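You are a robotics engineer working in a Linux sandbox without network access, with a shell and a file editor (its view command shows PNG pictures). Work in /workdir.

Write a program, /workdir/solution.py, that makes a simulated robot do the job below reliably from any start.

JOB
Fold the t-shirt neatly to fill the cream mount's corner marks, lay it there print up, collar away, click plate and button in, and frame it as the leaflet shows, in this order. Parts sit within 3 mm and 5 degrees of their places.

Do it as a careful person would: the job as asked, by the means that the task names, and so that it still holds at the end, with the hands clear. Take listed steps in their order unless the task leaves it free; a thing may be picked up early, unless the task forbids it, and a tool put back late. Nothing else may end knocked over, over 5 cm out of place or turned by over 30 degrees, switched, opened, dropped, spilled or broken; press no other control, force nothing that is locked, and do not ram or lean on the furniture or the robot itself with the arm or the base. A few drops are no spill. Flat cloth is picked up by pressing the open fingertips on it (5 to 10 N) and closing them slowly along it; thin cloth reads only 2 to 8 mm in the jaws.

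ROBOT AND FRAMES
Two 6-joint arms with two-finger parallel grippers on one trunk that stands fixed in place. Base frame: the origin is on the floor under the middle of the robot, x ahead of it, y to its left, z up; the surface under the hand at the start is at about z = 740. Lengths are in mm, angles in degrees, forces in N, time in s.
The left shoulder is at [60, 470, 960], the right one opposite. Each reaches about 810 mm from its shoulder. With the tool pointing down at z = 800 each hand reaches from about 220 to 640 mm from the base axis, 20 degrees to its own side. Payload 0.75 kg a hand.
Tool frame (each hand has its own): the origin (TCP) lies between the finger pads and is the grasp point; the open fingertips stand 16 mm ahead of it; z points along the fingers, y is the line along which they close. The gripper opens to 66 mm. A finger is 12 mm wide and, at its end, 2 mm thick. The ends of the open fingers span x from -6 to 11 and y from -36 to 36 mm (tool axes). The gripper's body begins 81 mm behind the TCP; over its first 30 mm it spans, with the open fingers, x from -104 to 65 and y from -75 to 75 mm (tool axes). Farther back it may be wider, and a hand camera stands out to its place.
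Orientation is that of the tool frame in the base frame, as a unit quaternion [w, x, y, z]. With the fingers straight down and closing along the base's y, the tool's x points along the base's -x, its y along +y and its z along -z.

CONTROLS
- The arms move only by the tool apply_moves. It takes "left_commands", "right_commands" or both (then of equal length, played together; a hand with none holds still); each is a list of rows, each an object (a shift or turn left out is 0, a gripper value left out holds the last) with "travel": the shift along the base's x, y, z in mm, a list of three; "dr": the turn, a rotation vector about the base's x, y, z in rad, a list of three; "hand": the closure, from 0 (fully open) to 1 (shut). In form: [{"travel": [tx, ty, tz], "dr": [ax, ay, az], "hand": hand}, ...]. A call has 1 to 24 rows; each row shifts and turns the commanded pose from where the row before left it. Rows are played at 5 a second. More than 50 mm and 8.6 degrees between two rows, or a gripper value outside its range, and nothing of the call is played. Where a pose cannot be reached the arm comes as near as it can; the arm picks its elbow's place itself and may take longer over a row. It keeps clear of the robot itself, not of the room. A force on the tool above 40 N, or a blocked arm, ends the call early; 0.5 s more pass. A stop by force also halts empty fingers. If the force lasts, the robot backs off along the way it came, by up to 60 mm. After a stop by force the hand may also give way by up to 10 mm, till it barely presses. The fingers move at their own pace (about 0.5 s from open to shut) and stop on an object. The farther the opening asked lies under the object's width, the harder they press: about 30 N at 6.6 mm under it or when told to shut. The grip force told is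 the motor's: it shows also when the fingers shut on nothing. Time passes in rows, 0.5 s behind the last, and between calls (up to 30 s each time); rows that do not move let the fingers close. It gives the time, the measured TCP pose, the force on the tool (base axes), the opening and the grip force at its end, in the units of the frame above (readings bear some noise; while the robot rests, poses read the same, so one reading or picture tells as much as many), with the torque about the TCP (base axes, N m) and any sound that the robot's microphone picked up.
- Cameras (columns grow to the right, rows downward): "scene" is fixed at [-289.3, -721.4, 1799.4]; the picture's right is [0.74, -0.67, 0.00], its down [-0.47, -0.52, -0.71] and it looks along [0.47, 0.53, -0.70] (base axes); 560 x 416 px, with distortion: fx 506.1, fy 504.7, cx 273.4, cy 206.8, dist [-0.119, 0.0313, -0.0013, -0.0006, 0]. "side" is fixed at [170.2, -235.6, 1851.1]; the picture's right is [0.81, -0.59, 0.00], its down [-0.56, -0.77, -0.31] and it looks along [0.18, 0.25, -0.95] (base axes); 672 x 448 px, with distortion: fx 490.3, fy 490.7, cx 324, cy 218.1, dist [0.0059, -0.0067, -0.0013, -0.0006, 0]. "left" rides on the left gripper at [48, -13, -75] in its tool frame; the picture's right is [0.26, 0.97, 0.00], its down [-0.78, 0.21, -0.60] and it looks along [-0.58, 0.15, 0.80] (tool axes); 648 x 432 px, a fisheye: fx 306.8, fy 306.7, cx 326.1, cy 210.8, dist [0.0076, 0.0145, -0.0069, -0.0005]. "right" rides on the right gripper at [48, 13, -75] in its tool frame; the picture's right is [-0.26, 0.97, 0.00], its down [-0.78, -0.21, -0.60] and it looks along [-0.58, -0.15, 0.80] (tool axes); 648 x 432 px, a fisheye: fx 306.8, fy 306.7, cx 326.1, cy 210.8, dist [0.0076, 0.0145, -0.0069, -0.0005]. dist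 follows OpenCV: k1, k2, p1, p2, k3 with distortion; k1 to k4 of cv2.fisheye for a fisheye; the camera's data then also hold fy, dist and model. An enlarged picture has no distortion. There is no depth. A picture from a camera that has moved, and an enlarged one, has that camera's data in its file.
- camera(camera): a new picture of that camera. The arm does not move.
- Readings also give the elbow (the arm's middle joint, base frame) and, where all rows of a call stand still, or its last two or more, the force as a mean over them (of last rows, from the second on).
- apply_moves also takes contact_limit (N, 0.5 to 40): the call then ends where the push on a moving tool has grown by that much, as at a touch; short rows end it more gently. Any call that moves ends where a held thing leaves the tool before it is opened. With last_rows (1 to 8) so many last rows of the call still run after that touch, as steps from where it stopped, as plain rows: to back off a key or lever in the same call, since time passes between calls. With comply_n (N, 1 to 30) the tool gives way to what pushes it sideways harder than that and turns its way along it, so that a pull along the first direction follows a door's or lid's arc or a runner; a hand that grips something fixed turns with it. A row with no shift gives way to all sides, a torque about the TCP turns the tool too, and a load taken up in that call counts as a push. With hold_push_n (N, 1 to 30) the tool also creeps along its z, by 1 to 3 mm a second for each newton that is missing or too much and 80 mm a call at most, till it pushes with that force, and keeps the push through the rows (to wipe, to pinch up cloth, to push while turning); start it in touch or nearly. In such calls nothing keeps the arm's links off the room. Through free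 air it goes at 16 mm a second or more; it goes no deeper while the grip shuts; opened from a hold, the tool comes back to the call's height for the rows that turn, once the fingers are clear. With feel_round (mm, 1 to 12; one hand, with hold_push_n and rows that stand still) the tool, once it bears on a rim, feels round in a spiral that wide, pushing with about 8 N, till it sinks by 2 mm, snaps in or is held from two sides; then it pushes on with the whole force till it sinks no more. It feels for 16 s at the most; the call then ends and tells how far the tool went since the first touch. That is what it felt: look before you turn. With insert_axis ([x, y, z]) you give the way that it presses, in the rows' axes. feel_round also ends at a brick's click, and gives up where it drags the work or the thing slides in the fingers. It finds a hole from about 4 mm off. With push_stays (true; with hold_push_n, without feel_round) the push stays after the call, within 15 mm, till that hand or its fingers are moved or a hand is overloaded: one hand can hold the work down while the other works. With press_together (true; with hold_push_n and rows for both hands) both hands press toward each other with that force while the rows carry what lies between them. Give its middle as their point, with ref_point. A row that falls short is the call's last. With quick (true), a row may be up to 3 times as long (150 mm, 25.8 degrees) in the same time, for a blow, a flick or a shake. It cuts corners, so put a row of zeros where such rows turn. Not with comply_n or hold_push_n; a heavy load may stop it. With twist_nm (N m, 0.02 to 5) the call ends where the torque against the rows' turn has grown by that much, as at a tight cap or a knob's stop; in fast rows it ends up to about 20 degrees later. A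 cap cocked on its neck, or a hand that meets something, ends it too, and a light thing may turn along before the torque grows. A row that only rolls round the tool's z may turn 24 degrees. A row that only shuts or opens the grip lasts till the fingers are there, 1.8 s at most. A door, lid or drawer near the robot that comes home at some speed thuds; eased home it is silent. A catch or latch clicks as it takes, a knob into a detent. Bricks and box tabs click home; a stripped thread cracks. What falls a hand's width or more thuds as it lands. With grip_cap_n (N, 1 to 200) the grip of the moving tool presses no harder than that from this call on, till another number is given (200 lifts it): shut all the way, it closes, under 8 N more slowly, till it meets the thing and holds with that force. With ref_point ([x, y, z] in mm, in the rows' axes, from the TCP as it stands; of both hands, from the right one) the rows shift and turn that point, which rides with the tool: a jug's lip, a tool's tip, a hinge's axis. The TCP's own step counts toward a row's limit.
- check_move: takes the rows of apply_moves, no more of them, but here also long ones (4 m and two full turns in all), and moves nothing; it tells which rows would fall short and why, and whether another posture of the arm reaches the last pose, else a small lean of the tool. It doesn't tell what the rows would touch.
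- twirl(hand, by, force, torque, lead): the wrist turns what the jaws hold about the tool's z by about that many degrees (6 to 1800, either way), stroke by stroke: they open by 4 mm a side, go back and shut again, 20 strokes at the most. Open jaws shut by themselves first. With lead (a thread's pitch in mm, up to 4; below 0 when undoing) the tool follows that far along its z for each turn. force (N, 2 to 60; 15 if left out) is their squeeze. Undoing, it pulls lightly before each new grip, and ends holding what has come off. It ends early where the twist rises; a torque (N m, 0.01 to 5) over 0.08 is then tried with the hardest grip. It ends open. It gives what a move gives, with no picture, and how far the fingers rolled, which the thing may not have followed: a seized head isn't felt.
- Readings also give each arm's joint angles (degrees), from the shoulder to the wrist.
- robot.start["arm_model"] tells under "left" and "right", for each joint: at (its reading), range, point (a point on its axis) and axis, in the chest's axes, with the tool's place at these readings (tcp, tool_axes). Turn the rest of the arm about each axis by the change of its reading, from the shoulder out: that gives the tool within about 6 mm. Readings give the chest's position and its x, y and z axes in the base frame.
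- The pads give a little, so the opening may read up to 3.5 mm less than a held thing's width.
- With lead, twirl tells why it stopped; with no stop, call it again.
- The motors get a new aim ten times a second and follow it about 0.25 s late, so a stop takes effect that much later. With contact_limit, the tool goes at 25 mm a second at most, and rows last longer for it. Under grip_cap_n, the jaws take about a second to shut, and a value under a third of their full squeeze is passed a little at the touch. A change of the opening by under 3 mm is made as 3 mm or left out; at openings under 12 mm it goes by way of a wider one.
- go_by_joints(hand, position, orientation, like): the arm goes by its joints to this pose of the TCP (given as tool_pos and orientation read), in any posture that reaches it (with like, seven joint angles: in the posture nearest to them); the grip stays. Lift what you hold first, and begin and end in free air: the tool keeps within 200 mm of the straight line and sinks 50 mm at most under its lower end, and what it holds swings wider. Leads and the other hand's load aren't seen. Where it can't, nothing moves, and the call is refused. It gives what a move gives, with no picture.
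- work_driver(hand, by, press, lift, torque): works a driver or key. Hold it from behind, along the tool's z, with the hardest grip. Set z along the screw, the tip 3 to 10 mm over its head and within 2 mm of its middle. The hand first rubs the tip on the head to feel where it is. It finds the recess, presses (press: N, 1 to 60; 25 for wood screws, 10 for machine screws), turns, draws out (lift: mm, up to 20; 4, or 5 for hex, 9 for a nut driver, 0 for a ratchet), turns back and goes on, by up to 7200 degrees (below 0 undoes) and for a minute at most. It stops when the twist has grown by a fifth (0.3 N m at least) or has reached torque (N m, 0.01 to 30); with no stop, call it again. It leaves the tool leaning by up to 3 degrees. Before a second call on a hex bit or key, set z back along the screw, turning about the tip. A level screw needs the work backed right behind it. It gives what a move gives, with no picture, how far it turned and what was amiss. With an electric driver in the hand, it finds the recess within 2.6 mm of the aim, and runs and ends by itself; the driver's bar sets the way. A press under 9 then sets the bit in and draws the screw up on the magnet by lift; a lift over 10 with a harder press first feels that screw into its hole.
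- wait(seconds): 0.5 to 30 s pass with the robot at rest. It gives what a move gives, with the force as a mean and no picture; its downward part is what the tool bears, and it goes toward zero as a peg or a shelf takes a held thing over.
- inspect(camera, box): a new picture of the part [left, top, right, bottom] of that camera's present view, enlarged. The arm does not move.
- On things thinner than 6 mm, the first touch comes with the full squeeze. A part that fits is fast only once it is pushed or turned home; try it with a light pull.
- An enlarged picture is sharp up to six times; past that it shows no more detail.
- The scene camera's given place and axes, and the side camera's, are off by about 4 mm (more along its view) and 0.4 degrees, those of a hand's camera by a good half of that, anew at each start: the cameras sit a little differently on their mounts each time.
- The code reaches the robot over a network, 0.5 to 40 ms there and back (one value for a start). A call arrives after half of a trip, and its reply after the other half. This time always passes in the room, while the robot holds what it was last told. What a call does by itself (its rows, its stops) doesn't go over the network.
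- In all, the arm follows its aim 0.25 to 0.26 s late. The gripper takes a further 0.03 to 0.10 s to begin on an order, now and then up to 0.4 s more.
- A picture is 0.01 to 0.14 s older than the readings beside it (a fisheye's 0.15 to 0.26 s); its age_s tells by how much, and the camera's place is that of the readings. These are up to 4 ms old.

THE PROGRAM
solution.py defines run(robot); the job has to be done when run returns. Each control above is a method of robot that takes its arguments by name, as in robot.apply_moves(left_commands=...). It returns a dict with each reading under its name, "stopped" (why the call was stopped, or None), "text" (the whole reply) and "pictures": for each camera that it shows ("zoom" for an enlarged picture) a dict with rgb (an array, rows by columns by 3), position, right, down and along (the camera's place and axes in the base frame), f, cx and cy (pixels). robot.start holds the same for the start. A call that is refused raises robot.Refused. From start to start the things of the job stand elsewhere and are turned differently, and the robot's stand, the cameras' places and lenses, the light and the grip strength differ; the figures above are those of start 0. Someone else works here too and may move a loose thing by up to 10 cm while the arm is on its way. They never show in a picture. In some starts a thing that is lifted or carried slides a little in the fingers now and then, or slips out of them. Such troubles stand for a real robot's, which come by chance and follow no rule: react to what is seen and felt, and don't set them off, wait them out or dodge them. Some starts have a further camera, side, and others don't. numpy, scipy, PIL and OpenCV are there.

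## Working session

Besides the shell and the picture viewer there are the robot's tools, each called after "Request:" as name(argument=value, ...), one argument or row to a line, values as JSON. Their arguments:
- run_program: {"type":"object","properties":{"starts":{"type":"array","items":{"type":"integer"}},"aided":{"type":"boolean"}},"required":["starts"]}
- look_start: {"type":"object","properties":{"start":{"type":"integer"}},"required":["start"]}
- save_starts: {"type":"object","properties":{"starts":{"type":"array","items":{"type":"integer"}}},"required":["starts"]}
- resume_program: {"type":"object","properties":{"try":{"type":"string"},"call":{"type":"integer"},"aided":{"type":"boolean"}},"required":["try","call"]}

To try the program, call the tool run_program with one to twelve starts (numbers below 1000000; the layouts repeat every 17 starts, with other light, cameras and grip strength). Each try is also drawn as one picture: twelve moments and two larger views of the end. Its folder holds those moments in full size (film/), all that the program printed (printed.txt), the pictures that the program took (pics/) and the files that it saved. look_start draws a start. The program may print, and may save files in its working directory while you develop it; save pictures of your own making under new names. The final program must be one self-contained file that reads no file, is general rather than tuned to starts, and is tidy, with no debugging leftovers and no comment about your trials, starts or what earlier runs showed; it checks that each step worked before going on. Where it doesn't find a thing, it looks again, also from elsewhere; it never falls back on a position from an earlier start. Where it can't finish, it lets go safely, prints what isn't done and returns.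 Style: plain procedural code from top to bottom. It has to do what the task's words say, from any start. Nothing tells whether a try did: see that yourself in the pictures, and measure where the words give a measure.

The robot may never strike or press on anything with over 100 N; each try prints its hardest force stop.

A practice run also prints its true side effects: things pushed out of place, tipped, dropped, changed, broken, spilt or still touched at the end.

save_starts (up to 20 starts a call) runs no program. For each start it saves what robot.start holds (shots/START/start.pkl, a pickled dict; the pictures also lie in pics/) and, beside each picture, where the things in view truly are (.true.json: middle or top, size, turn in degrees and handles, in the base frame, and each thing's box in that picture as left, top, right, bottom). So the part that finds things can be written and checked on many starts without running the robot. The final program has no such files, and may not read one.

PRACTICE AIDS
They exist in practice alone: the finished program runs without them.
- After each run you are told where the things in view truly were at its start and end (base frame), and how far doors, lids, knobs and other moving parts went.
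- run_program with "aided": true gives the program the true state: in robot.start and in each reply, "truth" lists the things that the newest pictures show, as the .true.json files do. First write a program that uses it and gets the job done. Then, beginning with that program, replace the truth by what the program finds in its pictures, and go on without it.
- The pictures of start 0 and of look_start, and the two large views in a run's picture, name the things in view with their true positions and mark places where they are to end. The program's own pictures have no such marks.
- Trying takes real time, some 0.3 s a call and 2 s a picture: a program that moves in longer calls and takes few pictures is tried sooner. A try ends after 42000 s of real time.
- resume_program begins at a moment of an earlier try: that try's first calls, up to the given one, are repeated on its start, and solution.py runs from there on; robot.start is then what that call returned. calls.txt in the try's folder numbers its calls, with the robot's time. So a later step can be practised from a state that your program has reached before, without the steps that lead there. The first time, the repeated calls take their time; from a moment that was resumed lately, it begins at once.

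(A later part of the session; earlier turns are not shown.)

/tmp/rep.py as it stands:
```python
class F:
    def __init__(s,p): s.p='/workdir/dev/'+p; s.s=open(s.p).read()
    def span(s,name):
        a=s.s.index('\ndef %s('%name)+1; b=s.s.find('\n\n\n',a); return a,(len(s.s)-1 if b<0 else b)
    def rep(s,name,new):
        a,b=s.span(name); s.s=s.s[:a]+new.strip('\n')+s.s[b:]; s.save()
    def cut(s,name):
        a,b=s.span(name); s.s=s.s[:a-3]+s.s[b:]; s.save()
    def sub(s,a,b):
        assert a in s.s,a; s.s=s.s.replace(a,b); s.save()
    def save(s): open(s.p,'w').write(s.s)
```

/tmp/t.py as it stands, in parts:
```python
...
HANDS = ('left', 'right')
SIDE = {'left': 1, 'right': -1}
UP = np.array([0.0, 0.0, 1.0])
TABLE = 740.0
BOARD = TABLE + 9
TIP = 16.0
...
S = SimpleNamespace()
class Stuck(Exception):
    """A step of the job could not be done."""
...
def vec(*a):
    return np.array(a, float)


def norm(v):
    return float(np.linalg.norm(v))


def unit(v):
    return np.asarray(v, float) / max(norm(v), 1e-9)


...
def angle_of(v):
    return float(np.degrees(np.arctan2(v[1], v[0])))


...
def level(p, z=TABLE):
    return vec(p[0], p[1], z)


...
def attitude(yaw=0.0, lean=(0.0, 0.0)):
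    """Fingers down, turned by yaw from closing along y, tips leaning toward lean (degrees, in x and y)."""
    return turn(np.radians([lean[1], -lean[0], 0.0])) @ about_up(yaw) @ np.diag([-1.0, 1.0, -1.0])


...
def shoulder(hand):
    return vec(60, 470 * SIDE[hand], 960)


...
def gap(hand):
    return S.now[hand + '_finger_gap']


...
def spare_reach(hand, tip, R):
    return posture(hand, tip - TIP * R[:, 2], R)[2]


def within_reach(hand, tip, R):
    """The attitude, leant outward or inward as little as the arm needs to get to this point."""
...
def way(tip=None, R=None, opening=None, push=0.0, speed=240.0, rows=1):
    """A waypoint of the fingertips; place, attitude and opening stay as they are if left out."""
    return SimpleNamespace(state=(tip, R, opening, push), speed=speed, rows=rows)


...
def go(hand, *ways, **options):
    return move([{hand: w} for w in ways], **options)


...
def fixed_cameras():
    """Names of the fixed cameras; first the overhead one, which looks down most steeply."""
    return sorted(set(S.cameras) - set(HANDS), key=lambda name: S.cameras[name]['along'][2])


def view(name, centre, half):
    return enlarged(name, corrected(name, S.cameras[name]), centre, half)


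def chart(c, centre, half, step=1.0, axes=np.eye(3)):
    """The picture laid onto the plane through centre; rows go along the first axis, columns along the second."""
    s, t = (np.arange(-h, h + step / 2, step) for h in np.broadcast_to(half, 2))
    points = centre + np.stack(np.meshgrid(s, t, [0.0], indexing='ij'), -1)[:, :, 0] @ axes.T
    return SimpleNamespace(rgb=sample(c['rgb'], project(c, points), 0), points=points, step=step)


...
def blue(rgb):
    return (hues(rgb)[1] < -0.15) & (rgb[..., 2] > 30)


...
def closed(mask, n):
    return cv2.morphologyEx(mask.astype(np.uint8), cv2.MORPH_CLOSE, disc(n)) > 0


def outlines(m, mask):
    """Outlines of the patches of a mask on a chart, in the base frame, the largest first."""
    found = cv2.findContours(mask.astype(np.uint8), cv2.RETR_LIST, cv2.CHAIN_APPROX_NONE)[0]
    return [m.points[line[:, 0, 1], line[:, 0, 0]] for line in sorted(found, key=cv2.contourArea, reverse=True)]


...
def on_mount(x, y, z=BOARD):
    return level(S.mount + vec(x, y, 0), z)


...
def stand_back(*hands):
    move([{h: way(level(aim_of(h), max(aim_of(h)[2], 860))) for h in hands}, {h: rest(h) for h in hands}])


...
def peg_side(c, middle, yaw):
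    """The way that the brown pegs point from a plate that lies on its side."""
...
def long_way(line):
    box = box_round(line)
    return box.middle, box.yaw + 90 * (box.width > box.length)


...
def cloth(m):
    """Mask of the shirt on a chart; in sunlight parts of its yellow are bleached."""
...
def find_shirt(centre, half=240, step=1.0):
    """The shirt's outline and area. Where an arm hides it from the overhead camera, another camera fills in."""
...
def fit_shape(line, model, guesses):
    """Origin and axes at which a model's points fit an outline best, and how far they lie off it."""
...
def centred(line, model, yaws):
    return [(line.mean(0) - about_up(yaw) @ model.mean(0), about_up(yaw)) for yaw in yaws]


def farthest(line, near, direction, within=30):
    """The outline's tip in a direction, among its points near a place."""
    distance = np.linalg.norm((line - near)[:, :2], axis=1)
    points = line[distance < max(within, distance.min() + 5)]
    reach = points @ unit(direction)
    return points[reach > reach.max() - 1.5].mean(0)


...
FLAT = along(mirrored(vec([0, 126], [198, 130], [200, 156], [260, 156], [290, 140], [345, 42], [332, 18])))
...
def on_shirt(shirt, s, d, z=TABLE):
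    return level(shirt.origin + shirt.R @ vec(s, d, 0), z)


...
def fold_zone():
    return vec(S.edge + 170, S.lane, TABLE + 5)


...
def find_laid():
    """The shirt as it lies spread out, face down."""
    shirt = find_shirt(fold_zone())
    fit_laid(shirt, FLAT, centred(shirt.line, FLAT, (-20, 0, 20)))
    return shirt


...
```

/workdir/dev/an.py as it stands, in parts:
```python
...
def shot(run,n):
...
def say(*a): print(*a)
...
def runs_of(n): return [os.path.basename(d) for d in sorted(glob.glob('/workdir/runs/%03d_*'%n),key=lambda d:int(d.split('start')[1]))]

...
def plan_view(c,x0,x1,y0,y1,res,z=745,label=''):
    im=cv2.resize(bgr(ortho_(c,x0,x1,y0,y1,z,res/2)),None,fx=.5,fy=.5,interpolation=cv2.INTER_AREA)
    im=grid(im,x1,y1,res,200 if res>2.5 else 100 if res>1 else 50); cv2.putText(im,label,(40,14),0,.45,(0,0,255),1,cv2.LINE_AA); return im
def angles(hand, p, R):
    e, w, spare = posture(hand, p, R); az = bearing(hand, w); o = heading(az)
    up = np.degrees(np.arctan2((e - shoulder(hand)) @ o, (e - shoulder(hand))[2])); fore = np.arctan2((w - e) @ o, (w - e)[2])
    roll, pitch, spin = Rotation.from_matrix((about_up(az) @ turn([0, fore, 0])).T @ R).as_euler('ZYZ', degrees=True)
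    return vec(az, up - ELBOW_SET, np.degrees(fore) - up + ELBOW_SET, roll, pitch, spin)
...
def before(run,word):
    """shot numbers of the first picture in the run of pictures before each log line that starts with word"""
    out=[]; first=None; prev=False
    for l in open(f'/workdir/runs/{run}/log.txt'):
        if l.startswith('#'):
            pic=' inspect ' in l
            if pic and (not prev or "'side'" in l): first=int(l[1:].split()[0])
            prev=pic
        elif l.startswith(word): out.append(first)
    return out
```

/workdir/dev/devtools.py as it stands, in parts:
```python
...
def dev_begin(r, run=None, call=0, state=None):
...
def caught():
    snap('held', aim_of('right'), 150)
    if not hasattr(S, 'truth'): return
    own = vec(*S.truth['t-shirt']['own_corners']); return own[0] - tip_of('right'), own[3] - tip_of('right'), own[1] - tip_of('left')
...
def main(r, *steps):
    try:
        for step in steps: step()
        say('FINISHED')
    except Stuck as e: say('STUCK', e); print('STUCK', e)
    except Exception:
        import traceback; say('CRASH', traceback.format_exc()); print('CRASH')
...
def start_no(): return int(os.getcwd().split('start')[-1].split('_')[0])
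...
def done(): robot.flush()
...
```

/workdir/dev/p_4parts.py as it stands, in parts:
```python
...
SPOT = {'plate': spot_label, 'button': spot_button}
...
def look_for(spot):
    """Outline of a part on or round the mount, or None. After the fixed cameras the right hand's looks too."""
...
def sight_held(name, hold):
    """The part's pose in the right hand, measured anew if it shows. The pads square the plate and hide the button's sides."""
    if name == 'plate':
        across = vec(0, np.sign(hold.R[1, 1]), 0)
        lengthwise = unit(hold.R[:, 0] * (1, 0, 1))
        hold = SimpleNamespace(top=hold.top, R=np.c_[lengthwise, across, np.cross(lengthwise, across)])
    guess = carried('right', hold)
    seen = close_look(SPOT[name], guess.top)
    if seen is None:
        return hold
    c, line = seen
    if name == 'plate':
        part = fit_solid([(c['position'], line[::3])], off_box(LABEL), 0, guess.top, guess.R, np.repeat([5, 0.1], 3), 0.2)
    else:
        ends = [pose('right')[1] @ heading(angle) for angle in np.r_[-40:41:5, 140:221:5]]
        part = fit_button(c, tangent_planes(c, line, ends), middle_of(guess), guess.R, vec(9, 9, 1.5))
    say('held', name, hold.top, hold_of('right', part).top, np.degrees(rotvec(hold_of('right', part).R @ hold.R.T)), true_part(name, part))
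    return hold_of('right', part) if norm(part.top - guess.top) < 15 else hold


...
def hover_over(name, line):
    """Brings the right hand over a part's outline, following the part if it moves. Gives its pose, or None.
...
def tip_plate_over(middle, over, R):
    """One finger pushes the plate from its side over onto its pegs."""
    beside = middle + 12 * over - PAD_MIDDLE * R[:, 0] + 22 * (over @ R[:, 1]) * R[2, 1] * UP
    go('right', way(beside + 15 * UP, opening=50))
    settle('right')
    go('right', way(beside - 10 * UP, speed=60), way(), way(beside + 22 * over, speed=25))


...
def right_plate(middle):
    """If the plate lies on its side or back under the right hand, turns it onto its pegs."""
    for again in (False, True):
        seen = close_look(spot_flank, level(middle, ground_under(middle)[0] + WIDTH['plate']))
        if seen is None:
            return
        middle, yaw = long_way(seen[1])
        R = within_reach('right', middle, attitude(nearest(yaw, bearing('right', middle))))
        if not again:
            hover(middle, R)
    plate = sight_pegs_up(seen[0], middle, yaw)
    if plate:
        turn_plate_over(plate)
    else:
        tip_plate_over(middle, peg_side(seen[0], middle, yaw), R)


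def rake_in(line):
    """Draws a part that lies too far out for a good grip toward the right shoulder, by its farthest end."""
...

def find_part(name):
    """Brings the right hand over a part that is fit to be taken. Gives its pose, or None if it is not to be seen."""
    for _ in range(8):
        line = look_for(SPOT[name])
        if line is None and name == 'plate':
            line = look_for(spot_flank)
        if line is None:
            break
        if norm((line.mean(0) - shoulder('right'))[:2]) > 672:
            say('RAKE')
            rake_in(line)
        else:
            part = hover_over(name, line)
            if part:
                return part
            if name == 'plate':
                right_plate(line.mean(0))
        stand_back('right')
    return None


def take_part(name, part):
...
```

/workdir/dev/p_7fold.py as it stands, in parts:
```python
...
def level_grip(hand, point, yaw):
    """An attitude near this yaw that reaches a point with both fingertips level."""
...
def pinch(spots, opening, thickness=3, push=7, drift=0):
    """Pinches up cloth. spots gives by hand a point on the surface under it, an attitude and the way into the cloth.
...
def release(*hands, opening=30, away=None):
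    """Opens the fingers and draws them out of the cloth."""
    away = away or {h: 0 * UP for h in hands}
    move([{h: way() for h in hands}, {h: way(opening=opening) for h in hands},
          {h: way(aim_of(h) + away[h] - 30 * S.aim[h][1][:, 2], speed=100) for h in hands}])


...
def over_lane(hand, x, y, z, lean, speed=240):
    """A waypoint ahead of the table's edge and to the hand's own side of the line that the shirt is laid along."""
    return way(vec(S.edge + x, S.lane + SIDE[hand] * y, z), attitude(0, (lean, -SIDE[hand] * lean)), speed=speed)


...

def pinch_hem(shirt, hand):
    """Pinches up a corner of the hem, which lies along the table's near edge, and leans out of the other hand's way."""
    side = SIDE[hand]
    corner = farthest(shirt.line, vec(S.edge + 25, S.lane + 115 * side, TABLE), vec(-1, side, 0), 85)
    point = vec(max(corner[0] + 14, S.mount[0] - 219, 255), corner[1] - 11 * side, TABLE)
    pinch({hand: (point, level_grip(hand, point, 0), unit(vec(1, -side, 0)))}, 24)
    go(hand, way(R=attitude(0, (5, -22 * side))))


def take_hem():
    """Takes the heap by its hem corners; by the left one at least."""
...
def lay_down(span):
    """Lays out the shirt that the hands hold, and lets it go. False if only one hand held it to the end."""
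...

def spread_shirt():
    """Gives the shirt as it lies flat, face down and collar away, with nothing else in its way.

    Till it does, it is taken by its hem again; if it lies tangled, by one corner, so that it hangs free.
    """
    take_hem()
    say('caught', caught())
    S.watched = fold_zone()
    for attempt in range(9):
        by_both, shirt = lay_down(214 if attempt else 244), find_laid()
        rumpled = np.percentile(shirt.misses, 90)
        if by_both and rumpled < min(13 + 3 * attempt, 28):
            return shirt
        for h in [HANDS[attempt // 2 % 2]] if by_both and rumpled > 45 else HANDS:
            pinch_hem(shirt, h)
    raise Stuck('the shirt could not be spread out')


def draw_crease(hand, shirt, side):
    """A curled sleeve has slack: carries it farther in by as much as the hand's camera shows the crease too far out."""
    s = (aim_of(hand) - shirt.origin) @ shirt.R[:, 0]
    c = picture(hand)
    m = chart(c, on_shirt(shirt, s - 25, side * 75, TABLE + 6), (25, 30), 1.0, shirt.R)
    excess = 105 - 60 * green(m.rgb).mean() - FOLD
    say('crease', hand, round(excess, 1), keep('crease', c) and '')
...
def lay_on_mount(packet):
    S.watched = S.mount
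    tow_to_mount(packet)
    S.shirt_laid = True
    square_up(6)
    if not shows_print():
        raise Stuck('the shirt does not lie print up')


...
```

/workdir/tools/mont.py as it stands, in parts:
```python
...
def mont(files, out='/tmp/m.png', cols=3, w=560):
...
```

```bash
cd /workdir; cat > /tmp/e.py <<'EOF'
exec(open('/workdir/tools/rep.py').read())
f=F('p_4parts.py')
f.sub('''    """If the plate lies on its side or back under the right hand, turns it onto its pegs."""''','''    """If the plate lies on its side or back under the right hand, turns it onto its pegs. False if it is not seen so."""''')
f.sub('''        if seen is None:
            return
        middle, yaw = long_way(seen[1])''','''        if seen is None:
            return False
        middle, yaw = long_way(seen[1])''')
f.sub('''        tip_plate_over(middle, peg_side(seen[0], middle, yaw), R)
''','''        tip_plate_over(middle, peg_side(seen[0], middle, yaw), R)
    return True
''')
f.rep('find_part','''
def find_part(name):
    """Brings the right hand over a part that is fit to be taken. Gives its pose, or None if it is not to be seen."""
    in_vain = 0
    for _ in range(8):
        line = look_for(SPOT[name])
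        if line is None and name == 'plate':
            line = look_for(spot_flank)
        if line is None or in_vain == 2:
            break
        if norm((line.mean(0) - shoulder('right'))[:2]) > 672:
            say('RAKE')
            rake_in(line)
        else:
            part = hover_over(name, line)
            if part:
                return part
            in_vain += not (name == 'plate' and right_plate(line.mean(0)))
        stand_back('right')
    return None
''')
f=F('p_6shirt.py')
f.rep('shows_print','''
def shows_print(centre):
    """Whether the blue of the print shows near a place."""
    return any(blue(chart(view(name, centre, 130), centre, 70).rgb).sum() > 80 for name in fixed_cameras())
''')
f=F('p_7fold.py')
f.sub("if not shows_print():","if not shows_print(on_mount(0, 0, BOARD + 25)):")
f.rep('pinch_hem','''
def pinch_hem(shirt, hand, side):
    """Pinches up the corner on one side of the hem, which lies along the table's near edge, and leans out of the other hand's way."""
    corner = farthest(shirt.line, vec(S.edge + 25, S.lane + 115 * side, TABLE), vec(-1, side, 0), 85)
    point = vec(max(corner[0] + 14, S.mount[0] - 219, 255), corner[1] - 11 * side, TABLE)
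    pinch({hand: (point, level_grip(hand, point, 0), unit(vec(1, -side, 0)))}, 24)
    go(hand, way(R=attitude(0, (5, -22 * SIDE[hand]))))


def untwist(shirt):
    """Hangs a twisted shirt by a sleeve and lays it aslant. The opposite hem corner then sticks out, and is taken."""
    outward = {h: unit(vec(0.5, SIDE[h], 0)) for h in HANDS}
    other, hand = sorted(HANDS, key=lambda h: ((shirt.line - fold_zone()) @ outward[h]).max())
    point = level(farthest(shirt.line, fold_zone(), outward[hand], np.inf) - 12 * outward[hand])
    say('UNTWIST', hand)
    if pinch({hand: (point, level_grip(hand, point, -27 * SIDE[hand]), -outward[hand])}, 26):
        stations = ((200, 80, 950, 20), (150, 20, 1170, 20), (40, -75, 1160, 25, 120), (40, -75, 1130, 25, 30), (325, 125, 800, 20, 180))
        go(hand, *[over_lane(hand, *station) for station in stations])
    say('trailed', gap(hand))
    release(hand)
    stand_back(hand)
    shirt = find_shirt(fold_zone())
    say('kite')
    pinch_hem(shirt, other, SIDE[other])
''')
f.rep('spread_shirt','''
def spread_shirt():
    """Gives the shirt as it lies flat, face down and collar away, with nothing else in its way.

    Till it does, it is taken by its hem again. If it lies face up, a corner changes sides.
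    """
    take_hem()
    say('caught', caught())
    S.watched = fold_zone()
    for attempt in range(12):
        by_both, shirt = lay_down(214 if attempt else 244), find_laid()
        rumpled = np.percentile(shirt.misses, 90)
        if by_both and rumpled > 32:
            untwist(shirt)
        elif by_both and shows_print(on_shirt(shirt, 250, 0)):
            say('FACE UP')
            pinch_hem(shirt, 'right', 1)
        elif by_both and rumpled < min(13 + 3 * attempt, 28):
            return shirt
        else:
            for h in HANDS:
                pinch_hem(shirt, h, SIDE[h])
    raise Stuck('the shirt could not be spread out')
''')
EOF
python3 /tmp/e.py; tools/t /tmp/t.py; grep -n "MARKS" dev/*.py | cut -c1-120; cat dev/full_mix.txt
cat > /tmp/a.py <<'EOF'
exec(open('/workdir/dev/an.py').read())
for edge,lane in ((270,-78),(335,0),(270,42),(285,-8)):
  for h in HANDS:
    S.edge,S.lane=edge,lane; o=[]
    for st in ((200, 80, 950, 20), (150, 20, 1170, 20), (40, -75, 1160, 25, 120), (40, -75, 1130, 25, 30), (325, 125, 800, 20, 180)):
        tip,R=over_lane(h,*st).state[:2]; R=within_reach(h,tip,R); o.append((round(spare_reach(h,tip,R)),round(np.degrees(np.arccos(-R[2,2]))),angles(h,tip-TIP*R[:,2],R)[3:].round().astype(int).tolist()))
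    print(edge,lane,h,o)
EOF
python3 /tmp/a.py
```

```text
2047 lines; longest 145
dev/p_2calib.py:6:MARKS = vec(90, 76.2)
dev/p_2calib.py:30:                                       (MARKS, np.linspace(4, 13, 4), True)):
dev/p_3things.py:179:    if S.shirt_laid and (off < MARKS + 3).all():
dev/p_7fold.py:294:        if packet.width < 2 * MARKS[1] + 18:
dev/p_7fold.py:316:        if packet.length < 2 * MARKS[0] + 30:
job = run
_find_laid = find_laid
def find_laid():
    shirt = _find_laid()
    if start_no() % 4 == 1 and not hasattr(S, 'forced'): S.forced = True; shirt.misses = shirt.misses * 0 + 20; say('FORCED')
    return shirt
def run(r):
    global begin
    if start_no() % 3 == 0: r.start['pictures'].pop('side', None)
    dev_begin(r); begin=lambda g: None
    main(r,lambda: job(robot)); done()
270 -78 left [(51, 28, [3, 56, -50]), (9, 49, [7, 66, -59]), (10, 57, [22, 56, -80]), (9, 52, [20, 60, -78]), (21, 28, [-5, 48, -35])]
270 -78 right [(43, 28, [7, 43, 32]), (25, 28, [-1, 88, 46]), (44, 35, [-13, 76, 66]), (64, 35, [-13, 69, 68]), (33, 28, [19, 34, 10])]
335 0 left [(55, 28, [-4, 55, -37]), (8, 44, [1, 72, -47]), (9, 46, [12, 70, -64]), (12, 42, [12, 70, -64]), (11, 29, [-11, 52, -23])]
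335 0 right [(55, 28, [4, 55, 37]), (8, 44, [-1, 72, 47]), (9, 46, [-12, 70, 64]), (12, 42, [-12, 70, 64]), (11, 29, [11, 52, 23])]
270 42 left [(45, 28, [-4, 45, -37]), (9, 29, [2, 91, -49]), (19, 35, [14, 81, -67]), (38, 35, [14, 74, -69]), (35, 28, [-15, 36, -16])]
270 42 right [(52, 28, [-1, 52, 47]), (11, 43, [-6, 73, 56]), (11, 50, [-18, 66, 75]), (10, 45, [-17, 69, 74]), (42, 28, [7, 43, 30])]
285 -8 left [(50, 28, [-1, 50, -42]), (10, 39, [4, 78, -52]), (8, 43, [15, 75, -69]), (11, 39, [15, 75, -69]), (42, 28, [-10, 42, -24])]
285 -8 right [(48, 28, [2, 48, 40]), (9, 36, [-3, 82, 50]), (9, 40, [-14, 78, 67]), (8, 35, [-14, 81, 67]), (40, 28, [12, 41, 22])]
```

```bash
cd /workdir; cat > dev/badgrip.txt <<'EOF'
_take_corner, _scoop = take_corner, scoop_corner
def bad(): return start_no() % 17 not in (4, 5, 8, 14)
def take_corner(heap):
    if bad():
        k = 22 + 6 * (start_no() % 3)
        heap.corner = heap.corner + heap.R @ vec(-0.72 * k + 7, -0.69 * k - 7, 0); heap.origin = heap.origin + heap.R @ vec(-0.72 * k + 7, 0, 0)
    return _take_corner(heap)
def scoop_corner(heap):
    if bad():
        k = 22 + 6 * (start_no() % 3); heap.origin = heap.origin - heap.R @ vec(-0.72 * k + 7, 0, 0)
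    if not (bad() and start_no() % 2): _scoop(heap)
def run(r):
    dev_begin(r)
    main(r, calibrate, spread_shirt); done()
EOF
tools/b < dev/badgrip.txt; python3 -c "print([(s,s%17) for s in (536,537,538,539,540,542,543,544,545,552,558,569)])"
```

```text
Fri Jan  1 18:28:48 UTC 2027
[(536, 9), (537, 10), (538, 11), (539, 12), (540, 13), (542, 15), (543, 16), (544, 0), (545, 1), (552, 8), (558, 14), (569, 8)]
```

Request:
run_program(
  starts=[536,537,538,539,540,542,543,544,545,552,558,569],
)

```text
start 536: the program ran to its end; ended at 314 s after 163 calls; force stops 0; side effects: none; picture: runs/076_start536/film.png
truly, at the start (base frame, mm): yellow baby t-shirt middle [558.0, 34.0, 763.0], its own corners (two of the hem, then the upper outer ends) [[622.0, -3.0, 775.0], [474.0, -34.0, 742.0], [525.0, 126.0, 741.0], [638.0, 18.0, 767.0]], the middle of its top edge [632.0, 3.0, 742.0], 25% lying open; open box frame middle [482.0, 337.0, 764.0], turned 70.0 degrees; keepsake plate middle [387.0, -53.0, 748.0], turned -170.0 degrees; keepsake button middle [286.0, -380.0, 748.0], turned -54.0 degrees; peg holder middle [333.0, -253.0, 744.0], turned -90.0 degrees
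truly, at the end (base frame, mm): yellow baby t-shirt middle [450.0, 20.0, 749.0], its own corners (two of the hem, then the upper outer ends) [[297.0, -104.0, 756.0], [264.0, 84.0, 743.0], [475.0, 139.0, 741.0], [561.0, -116.0, 748.0]], the middle of its top edge [597.0, 53.0, 742.0], 81% lying open; open box frame middle [482.0, 337.0, 764.0], turned 70.0 degrees; keepsake plate middle [470.0, -502.0, 748.0], turned 175.0 degrees; keepsake button middle [286.0, -380.0, 748.0], turned -54.0 degrees

start 537: the program ran to its end; ended at 668 s after 325 calls; force stops 0; side effects: baby tee is still touched; picture: runs/076_start537/film.png
truly, at the start (base frame, mm): yellow baby t-shirt middle [513.0, 73.0, 763.0], its own corners (two of the hem, then the upper outer ends) [[569.0, 24.0, 775.0], [417.0, 23.0, 742.0], [499.0, 169.0, 741.0], [588.0, 41.0, 767.0]], the middle of its top edge [579.0, 28.0, 742.0], 25% lying open; open box frame middle [546.0, 341.0, 764.0], turned -75.0 degrees; keepsake plate middle [371.0, -115.0, 748.0], turned 132.0 degrees; keepsake button middle [515.0, -98.0, 748.0], turned 111.0 degrees; peg holder middle [333.0, -252.0, 744.0], turned -90.0 degrees
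truly, at the end (base frame, mm): yellow baby t-shirt middle [432.0, 19.0, 751.0], its own corners (two of the hem, then the upper outer ends) [[269.0, 98.0, 752.0], [287.0, -107.0, 742.0], [509.0, -134.0, 741.0], [499.0, 162.0, 742.0]], the middle of its top edge [562.0, 32.0, 742.0], 75% lying open; open box frame middle [545.0, 351.0, 764.0], turned -77.0 degrees; keepsake plate middle [469.0, -503.0, 748.0], turned -5.0 degrees; keepsake button middle [553.0, -427.0, 749.0], turned 77.0 degrees; peg holder middle [333.0, -252.0, 744.0], turned -90.0 degrees
STUCK the shirt could not be spread out

start 538: the program ran to its end; ended at 657 s after 307 calls; force stops 0; side effects: none; picture: runs/076_start538/film.png
truly, at the start (base frame, mm): yellow baby t-shirt middle [513.0, 73.0, 763.0], its own corners (two of the hem, then the upper outer ends) [[569.0, 24.0, 775.0], [417.0, 22.0, 742.0], [499.0, 168.0, 741.0], [588.0, 41.0, 767.0]], the middle of its top edge [579.0, 28.0, 742.0], 25% lying open; open box frame middle [545.0, 365.0, 764.0], turned 120.0 degrees; keepsake plate middle [546.0, -117.0, 748.0], turned 103.0 degrees; keepsake button middle [343.0, -137.0, 748.0], turned 35.0 degrees
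truly, at the end (base frame, mm): yellow baby t-shirt middle [428.0, 5.0, 749.0], its own corners (two of the hem, then the upper outer ends) [[273.0, -102.0, 748.0], [266.0, 95.0, 723.0], [473.0, 131.0, 741.0], [516.0, -137.0, 750.0]], the middle of its top edge [575.0, 7.0, 742.0], 78% lying open; open box frame middle [545.0, 365.0, 764.0], turned 120.0 degrees; keepsake plate middle [471.0, -503.0, 748.0], turned -5.0 degrees; keepsake button middle [551.0, -426.0, 749.0], turned -9.0 degrees

start 539: the program ran to its end; ended at 652 s after 284 calls; force stops 0; side effects: baby tee is still touched; picture: runs/076_start539/film.png
truly, at the start (base frame, mm): yellow baby t-shirt middle [463.0, 123.0, 763.0], its own corners (two of the hem, then the upper outer ends) [[519.0, 74.0, 775.0], [367.0, 72.0, 742.0], [449.0, 218.0, 741.0], [538.0, 91.0, 767.0]], the middle of its top edge [529.0, 78.0, 742.0], 25% lying open; open box frame middle [491.0, 405.0, 764.0], turned 97.0 degrees; keepsake plate middle [543.0, -59.0, 748.0], turned 2.0 degrees; keepsake button middle [302.0, -327.0, 748.0], turned -3.0 degrees; peg holder middle [283.0, -203.0, 744.0], turned -90.0 degrees
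truly, at the end (base frame, mm): yellow baby t-shirt middle [400.0, 74.0, 758.0], its own corners (two of the hem, then the upper outer ends) [[267.0, 67.0, 748.0], [306.0, -69.0, 747.0], [449.0, 79.0, 747.0], [470.0, 143.0, 743.0]], the middle of its top edge [495.0, 86.0, 742.0], 44% lying open; open box frame middle [491.0, 405.0, 764.0], turned 97.0 degrees; keepsake plate middle [418.0, -451.0, 748.0], turned 3.0 degrees; keepsake button middle [302.0, -327.0, 748.0], turned -3.0 degrees; peg holder middle [283.0, -203.0, 744.0], turned -90.0 degrees; leaflet middle [755.0, -4.0, 873.0], turned -103.0 degrees
STUCK the shirt could not be spread out

start 540: the program ran to its end; ended at 262 s after 152 calls; force stops 0; side effects: none; picture: runs/076_start540/film.png
truly, at the start (base frame, mm): yellow baby t-shirt middle [463.0, 23.0, 763.0], its own corners (two of the hem, then the upper outer ends) [[519.0, -26.0, 775.0], [367.0, -28.0, 742.0], [449.0, 118.0, 741.0], [538.0, -9.0, 767.0]], the middle of its top edge [529.0, -22.0, 742.0], 25% lying open; open box frame middle [461.0, 260.0, 764.0], turned -87.0 degrees; keepsake plate middle [362.0, -185.0, 748.0], turned -11.0 degrees; keepsake button middle [306.0, -74.0, 748.0], turned -168.0 degrees; peg holder middle [283.0, -303.0, 744.0], turned -90.0 degrees
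truly, at the end (base frame, mm): yellow baby t-shirt middle [435.0, 5.0, 747.0], its own corners (two of the hem, then the upper outer ends) [[265.0, -110.0, 748.0], [261.0, 116.0, 742.0], [487.0, 166.0, 741.0], [503.0, -127.0, 741.0]], the middle of its top edge [592.0, 9.0, 743.0], 87% lying open; open box frame middle [427.0, 334.0, 764.0], turned -90.0 degrees; keepsake plate middle [420.0, -553.0, 748.0], turned -13.0 degrees; keepsake button middle [503.0, -476.0, 749.0], turned 133.0 degrees

start 542: the program ran to its end; ended at 287 s after 161 calls; force stops 0; side effects: none; picture: runs/076_start542/film.png
truly, at the start (base frame, mm): yellow baby t-shirt middle [501.0, -27.0, 763.0], its own corners (two of the hem, then the upper outer ends) [[560.0, -72.0, 775.0], [409.0, -84.0, 742.0], [480.0, 68.0, 741.0], [579.0, -53.0, 767.0]], the middle of its top edge [571.0, -68.0, 742.0], 25% lying open; open box frame middle [515.0, 319.0, 764.0], turned -91.0 degrees; keepsake plate middle [286.0, -33.0, 748.0], turned -102.0 degrees; keepsake button middle [300.0, -129.0, 748.0], turned 156.0 degrees; peg holder middle [283.0, -303.0, 744.0], turned -90.0 degrees; leaflet middle [754.0, -68.0, 873.0], turned -79.0 degrees
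truly, at the end (base frame, mm): yellow baby t-shirt middle [431.0, 6.0, 746.0], its own corners (two of the hem, then the upper outer ends) [[265.0, -124.0, 743.0], [245.0, 97.0, 745.0], [477.0, 126.0, 741.0], [493.0, -140.0, 741.0]], the middle of its top edge [586.0, 22.0, 745.0], 88% lying open; open box frame middle [515.0, 319.0, 764.0], turned -91.0 degrees; keepsake plate middle [422.0, -555.0, 748.0], turned 166.0 degrees; keepsake button middle [503.0, -478.0, 749.0], turned 99.0 degrees

start 543: the program ran to its end; ended at 597 s after 296 calls; force stops 0; side effects: baby tee is still touched; picture: runs/076_start543/film.png
truly, at the start (base frame, mm): yellow baby t-shirt middle [513.0, 73.0, 763.0], its own corners (two of the hem, then the upper outer ends) [[569.0, 24.0, 775.0], [417.0, 22.0, 742.0], [499.0, 168.0, 741.0], [588.0, 41.0, 767.0]], the middle of its top edge [579.0, 28.0, 742.0], 25% lying open; open box frame middle [556.0, 330.0, 764.0], turned 105.0 degrees; keepsake plate middle [515.0, -100.0, 748.0], turned 8.0 degrees; keepsake button middle [336.0, -375.0, 748.0], turned 160.0 degrees; peg holder middle [333.0, -253.0, 744.0], turned -90.0 degrees
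truly, at the end (base frame, mm): yellow baby t-shirt middle [428.0, 28.0, 746.0], its own corners (two of the hem, then the upper outer ends) [[262.0, 128.0, 754.0], [270.0, -104.0, 741.0], [500.0, -135.0, 741.0], [477.0, 139.0, 741.0]], the middle of its top edge [585.0, 52.0, 751.0], 82% lying open; open box frame middle [556.0, 337.0, 764.0], turned 104.0 degrees; keepsake plate middle [466.0, -500.0, 748.0], turned -4.0 degrees; keepsake button middle [336.0, -375.0, 748.0], turned 160.0 degrees; peg holder middle [333.0, -253.0, 744.0], turned -90.0 degrees
STUCK the shirt could not be spread out

start 544: the program ran to its end; ended at 229 s after 123 calls; force stops 0; side effects: none; picture: runs/076_start544/film.png
truly, at the start (base frame, mm): yellow baby t-shirt middle [451.0, 34.0, 763.0], its own corners (two of the hem, then the upper outer ends) [[493.0, -27.0, 775.0], [345.0, 8.0, 742.0], [461.0, 130.0, 741.0], [516.0, -16.0, 767.0]], the middle of its top edge [504.0, -27.0, 742.0], 25% lying open; open box frame middle [418.0, 362.0, 764.0], turned -8.0 degrees; keepsake plate middle [308.0, -364.0, 749.0], turned -121.0 degrees; keepsake button middle [310.0, -100.0, 748.0], turned 101.0 degrees; peg holder middle [233.0, -253.0, 744.0], turned -90.0 degrees; leaflet middle [734.0, 12.0, 873.0], turned -86.0 degrees
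truly, at the end (base frame, mm): yellow baby t-shirt middle [440.0, 4.0, 746.0], its own corners (two of the hem, then the upper outer ends) [[268.0, -113.0, 742.0], [265.0, 113.0, 752.0], [508.0, 142.0, 741.0], [485.0, -105.0, 741.0]], the middle of its top edge [598.0, 5.0, 742.0], 89% lying open; open box frame middle [418.0, 362.0, 764.0], turned -8.0 degrees; keepsake plate middle [308.0, -364.0, 749.0], turned -121.0 degrees; keepsake button middle [450.0, -427.0, 749.0], turned 51.0 degrees

start 545: the program ran to its end; ended at 595 s after 267 calls; force stops 0; side effects: none; picture: runs/076_start545/film.png
truly, at the start (base frame, mm): yellow baby t-shirt middle [513.0, 73.0, 763.0], its own corners (two of the hem, then the upper outer ends) [[569.0, 24.0, 775.0], [417.0, 22.0, 742.0], [499.0, 168.0, 741.0], [588.0, 41.0, 767.0]], the middle of its top edge [579.0, 28.0, 742.0], 25% lying open; open box frame middle [546.0, 376.0, 764.0], turned -80.0 degrees; keepsake plate middle [593.0, -114.0, 748.0], turned -100.0 degrees; keepsake button middle [363.0, -365.0, 748.0], turned 170.0 degrees; peg holder middle [333.0, -253.0, 744.0], turned -90.0 degrees
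truly, at the end (base frame, mm): yellow baby t-shirt middle [446.0, -6.0, 749.0], its own corners (two of the hem, then the upper outer ends) [[277.0, -110.0, 742.0], [277.0, 103.0, 746.0], [525.0, 129.0, 748.0], [528.0, -161.0, 755.0]], the middle of its top edge [585.0, -24.0, 742.0], 80% lying open; open box frame middle [546.0, 376.0, 764.0], turned -80.0 degrees; keepsake plate middle [472.0, -501.0, 747.0], turned 175.0 degrees; keepsake button middle [363.0, -365.0, 748.0], turned 170.0 degrees

start 552: the program ran to its end; ended at 237 s after 175 calls; force stops 0; side effects: none; picture: runs/076_start552/film.png
truly, at the start (base frame, mm): yellow baby t-shirt middle [471.0, -216.0, 763.0], its own corners (two of the hem, then the upper outer ends) [[535.0, -253.0, 774.0], [386.0, -289.0, 745.0], [438.0, -122.0, 741.0], [553.0, -231.0, 767.0]], the middle of its top edge [545.0, -250.0, 742.0], 26% lying open; open box frame middle [428.0, 134.0, 764.0], turned 101.0 degrees; keepsake plate middle [401.0, -323.0, 748.0], turned 39.0 degrees; keepsake button middle [318.0, -117.0, 748.0], turned 48.0 degrees; peg holder middle [283.0, -503.0, 744.0], turned -90.0 degrees
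truly, at the end (base frame, mm): yellow baby t-shirt middle [434.0, -66.0, 745.0], its own corners (two of the hem, then the upper outer ends) [[260.0, -178.0, 746.0], [267.0, 55.0, 743.0], [484.0, 65.0, 741.0], [519.0, -206.0, 741.0]], the middle of its top edge [587.0, -65.0, 742.0], 92% lying open; open box frame middle [431.0, 229.0, 764.0], turned 90.0 degrees; keepsake plate middle [418.0, -753.0, 748.0], turned -38.0 degrees; keepsake button middle [503.0, -678.0, 749.0], turned -31.0 degrees; peg holder middle [283.0, -503.0, 744.0], turned -90.0 degrees

start 558: the program ran to its end; ended at 263 s after 173 calls; force stops 0; side effects: none; picture: runs/076_start558/film.png
truly, at the start (base frame, mm): yellow baby t-shirt middle [555.0, -116.0, 763.0], its own corners (two of the hem, then the upper outer ends) [[609.0, -166.0, 775.0], [458.0, -164.0, 742.0], [543.0, -19.0, 741.0], [629.0, -149.0, 767.0]], the middle of its top edge [620.0, -163.0, 742.0], 25% lying open; open box frame middle [553.0, 200.0, 764.0], turned -2.0 degrees; keepsake plate middle [393.0, -148.0, 748.0], turned 61.0 degrees; keepsake button middle [359.0, -270.0, 748.0], turned 39.0 degrees; peg holder middle [383.0, -403.0, 744.0], turned -90.0 degrees
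truly, at the end (base frame, mm): yellow baby t-shirt middle [496.0, 4.0, 746.0], its own corners (two of the hem, then the upper outer ends) [[325.0, -109.0, 742.0], [329.0, 118.0, 749.0], [596.0, 127.0, 761.0], [558.0, -108.0, 741.0]], the middle of its top edge [644.0, 17.0, 742.0], 85% lying open; open box frame middle [524.0, 318.0, 764.0], turned -91.0 degrees; keepsake plate middle [521.0, -652.0, 748.0], turned -22.0 degrees; keepsake button middle [601.0, -578.0, 749.0], turned -5.0 degrees; peg holder middle [383.0, -403.0, 744.0], turned -90.0 degrees

start 569: the program ran to its end; ended at 225 s after 167 calls; force stops 0; side effects: none; picture: runs/076_start569/film.png
truly, at the start (base frame, mm): yellow baby t-shirt middle [471.0, -216.0, 763.0], its own corners (two of the hem, then the upper outer ends) [[535.0, -253.0, 774.0], [386.0, -289.0, 745.0], [438.0, -122.0, 741.0], [553.0, -231.0, 767.0]], the middle of its top edge [545.0, -250.0, 742.0], 26% lying open; open box frame middle [428.0, 134.0, 764.0], turned 101.0 degrees; keepsake plate middle [401.0, -323.0, 748.0], turned 39.0 degrees; keepsake button middle [318.0, -117.0, 748.0], turned 48.0 degrees; peg holder middle [283.0, -503.0, 744.0], turned -90.0 degrees; leaflet middle [739.0, -115.0, 873.0], turned -96.0 degrees
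truly, at the end (base frame, mm): yellow baby t-shirt middle [429.0, -78.0, 745.0], its own corners (two of the hem, then the upper outer ends) [[256.0, -204.0, 751.0], [266.0, 40.0, 747.0], [482.0, 58.0, 741.0], [511.0, -223.0, 741.0]], the middle of its top edge [585.0, -75.0, 742.0], 93% lying open; open box frame middle [432.0, 230.0, 764.0], turned 89.0 degrees; keepsake plate middle [423.0, -755.0, 748.0], turned -38.0 degrees; keepsake button middle [500.0, -677.0, 749.0], turned -31.0 degrees; peg holder middle [283.0, -503.0, 744.0], turned -90.0 degrees
```

```bash
cd /workdir; tools/t; for d in runs/076_*; do echo -n "$(basename $d | cut -c10-): "; grep -E '^(flat|ALONE|UNTWIST|FACE|trailed|STUCK|CRASH|UNREACH)' $d/log.txt | python3 -c "
import sys,re
o=[]
for l in sys.stdin:
    w=l.split()
    if w[0]=='flat': o.append(re.findall(r'-?\d+\.?\d*',l)[6])
    elif w[0]=='ALONE': o.append('A'+w[1][0]+'%.1f'%float(w[2] if w[1]=='left' else w[3]))
    elif w[0]=='UNTWIST': o.append('| U'+w[1][0])
    elif w[0]=='trailed': o.append('t'+w[1])
    else: o.append(w[0])
print(' '.join(o))"; done
```

```text
2047 lines; longest 145
536: 108.1 | Ur t1.6 Al1.6 101.8 11.3 FACE Ar4.2 98. 25.3 19.9
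537: Al2.6 113.7 47.4 | Ul t1.8 Ar3.0 98.6 36.1 | Ul t2.0 Ar2.2 118.7 38. | Ul t0.8 Ar2.9 122.1 43.4 | Ul t2.0 Ar2.3 115.3 64.6 | Ul t1.6 Ar2.0 123.8 22.6 FACE STUCK
538: 87.6 | Ul t2.5 Ar2.2 133.9 Ar2.8 128.3 29.2 30.6 37.6 | Ur t1.6 Al2.2 130.3 58.2 | Ur t2.2 Al2.8 114.3 32.3 | Ul t1.9 Ar4.3 137.9 24.1
539: Al3.3 127.4 43.6 | Ul t2.2 Ar2.6 115.4 40.8 | Ul t1.9 Ar2.6 160.7 45.5 | Ul t1.9 Ar2.6 127.3 Ar3.0 119. 74.4 | Ul t1.9 Ar1.9 112.6 45.6 | Ul t2.2 Ar1.9 152.9 STUCK
540: 33.7 | Ur t2.9 Al2.1 111.7 10.3
542: 51. | Ul t2.2 Ar2.5 147.5 11.6
543: Al2.4 116.7 54.6 | Ul t2.9 Ar2.9 118.4 106. | Ul t1.9 Ar1.9 137.8 66.1 | Ul t1.9 Ar2.9 132.8 64.7 | Ul t2.4 Ar1.9 119.8 52.2 | Ul t2.9 Ar2.6 99.9 14.8 FACE STUCK
544: 115.2 | Ul t3.5 Ar1.6 156.6 8.6
545: Al3.8 119.6 61.6 | Ul t2.0 Ar2.4 140.8 43.5 | Ul t1.8 Ar3.2 111. 37.2 | Ur t1.8 Al3.4 115.8 55.8 | Ur t2.2 Al2.0 94.8 53.7 | Ul t1.8 Ar2.6 141.2 22.3
552: 6.9
558: UNREACHABLE UNREACHABLE Ar1.9 95.9 10.3
569: 5.1
```

```bash
cd /workdir; tools/laid 76 flat,kite 12 3.0 537,539,543; python3 -c "
import cv2; print(cv2.imread('/tmp/m.png').shape)"
```

```text
(750, 1764, 3)
```

View /tmp/m.png

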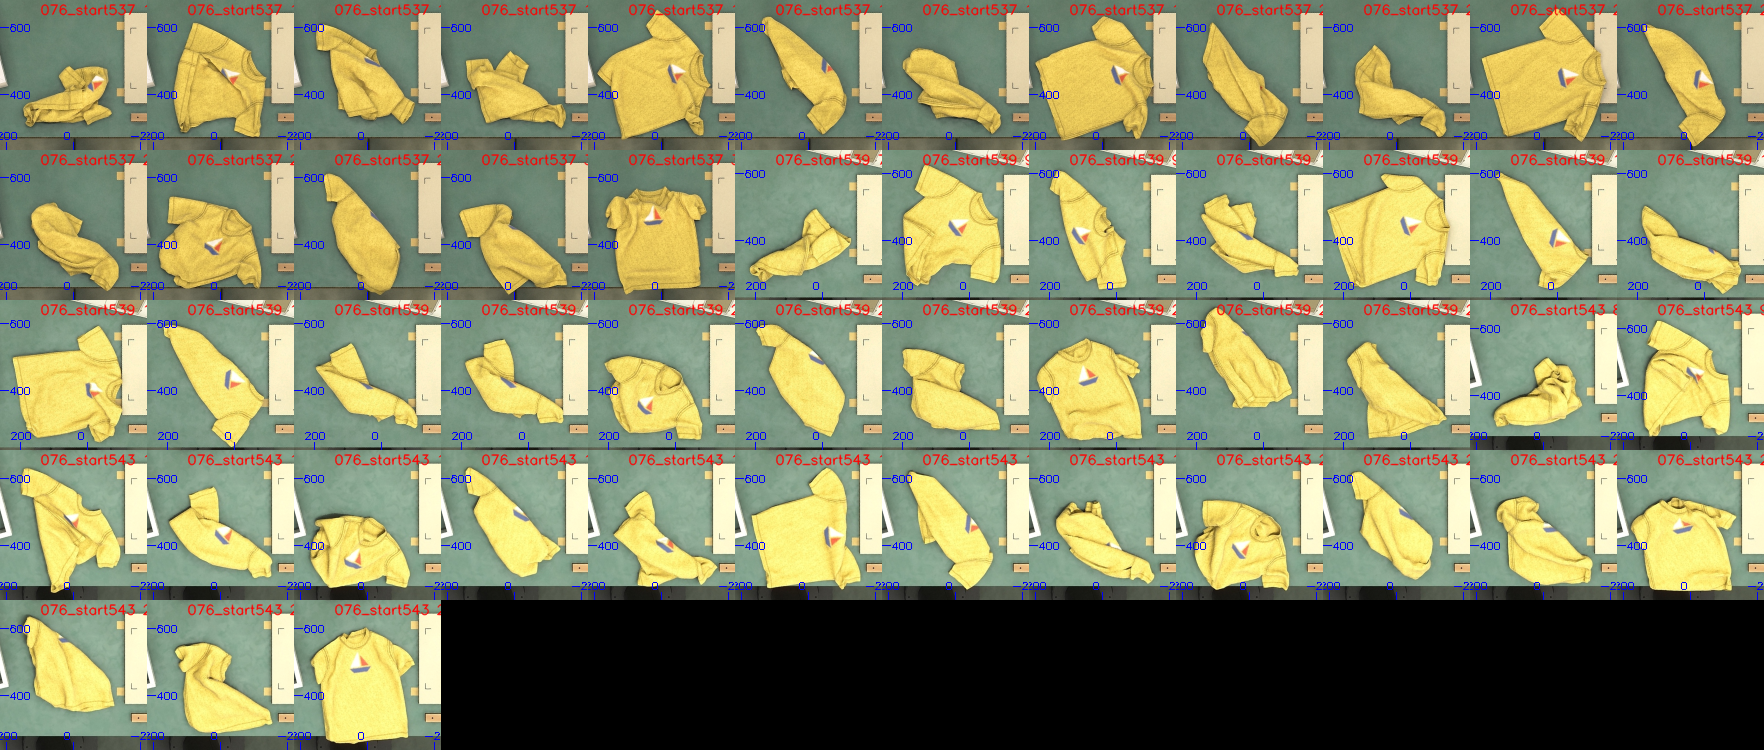

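```bash
cd /workdir; cat > /tmp/a.py <<'EOF'
exec(open('/workdir/dev/an.py').read())
ims=[]
def outline_of(c):
    m=chart(c,fold_zone(),260); return outlines(m,closed(cloth(m),5))[0], m
for run in runs_of(76)+['072_start507','075_start535','072_start505']:
    L=[l for l in open(f'/workdir/runs/{run}/log.txt') if l.startswith(('flat','ALONE'))]
    both=[not(i and L[i-1].startswith('ALONE')) for i,l in enumerate(L) if l.startswith('flat')]
    for n,b in zip(before(run,'flat'),both):
        if not b: continue
        c=shot(run,n); line,m=outline_of(c)
        f=fit_shape(line,FLAT,centred(line,FLAT,range(0,360,30)))
        p=np.percentile(f.misses,[50,75,90])
        if p[2]<13 and abs(angle_of(f.R[:,0]))<20: continue
        res=3.2; x1,y1=S.edge+400,S.lane+220
        im=plan_view(c,S.edge-50,x1,S.lane-220,y1,res,745,'')
        P=lambda q:(int((y1-q[1])/res),int((x1-q[0])/res))
        for q in (f.origin+FLAT@f.R.T)[::3]: cv2.circle(im,P(q),0,(255,0,0),-1)
        for s in (1,-1): cv2.circle(im,P(on_shirt(f,0,126*s)),3,(0,0,255),-1)
        cv2.putText(im,'%s %d %d %d b%d'%(run[-3:],*p,blue(m.rgb).sum()),(2,10),0,.36,(255,255,255),1,cv2.LINE_AA)
        ims.append(im)
mont(ims,cols=12,w=ims[0].shape[1])
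EOF
python3 /tmp/a.py
```

```text
(no output)
```

View /tmp/m.png

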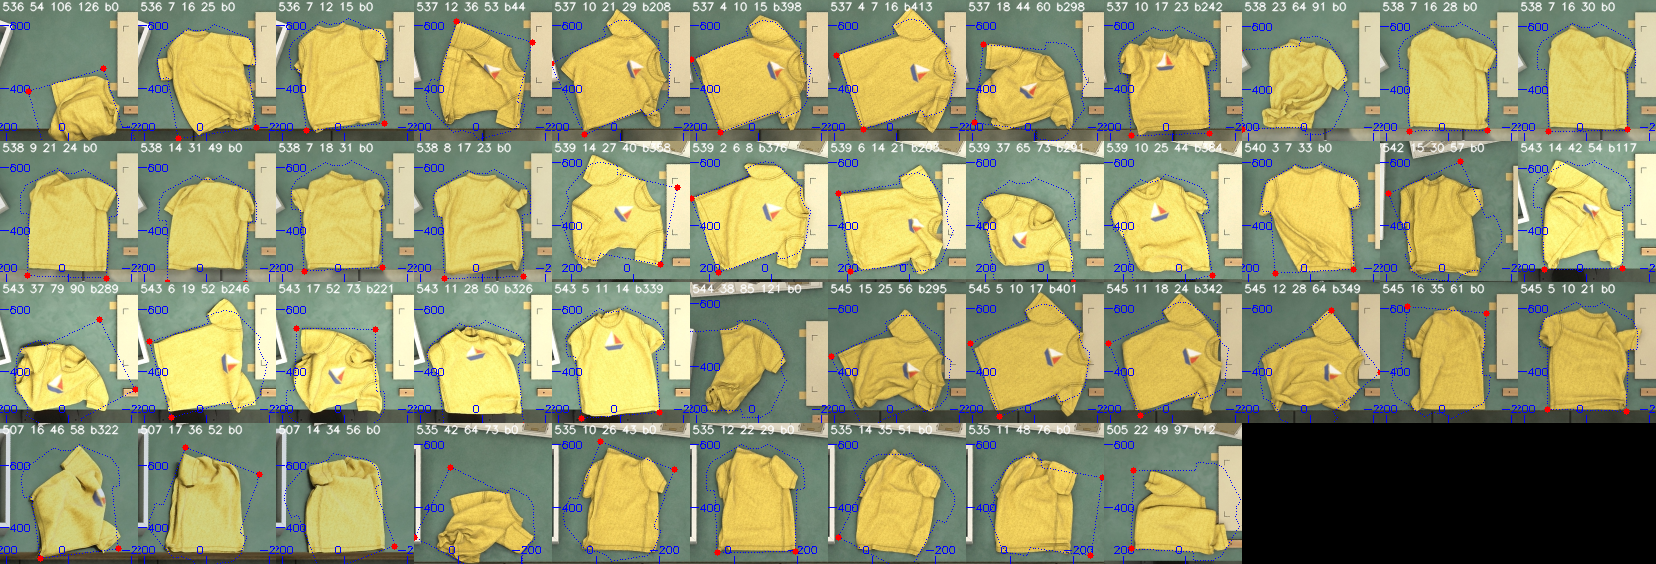

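```bash
cd /workdir; tools/laid 76 flat,kite 8 2.2 538; cp /tmp/m.png /tmp/m1.png; tools/laid 76 flat,kite 8 2.2 540,542,544; python3 -c "
import cv2,numpy as np; cv2.imwrite('/tmp/m.png',np.vstack([cv2.imread('/tmp/m1.png'),cv2.imread('/tmp/m.png')]))"
```

```text
(no output)
```

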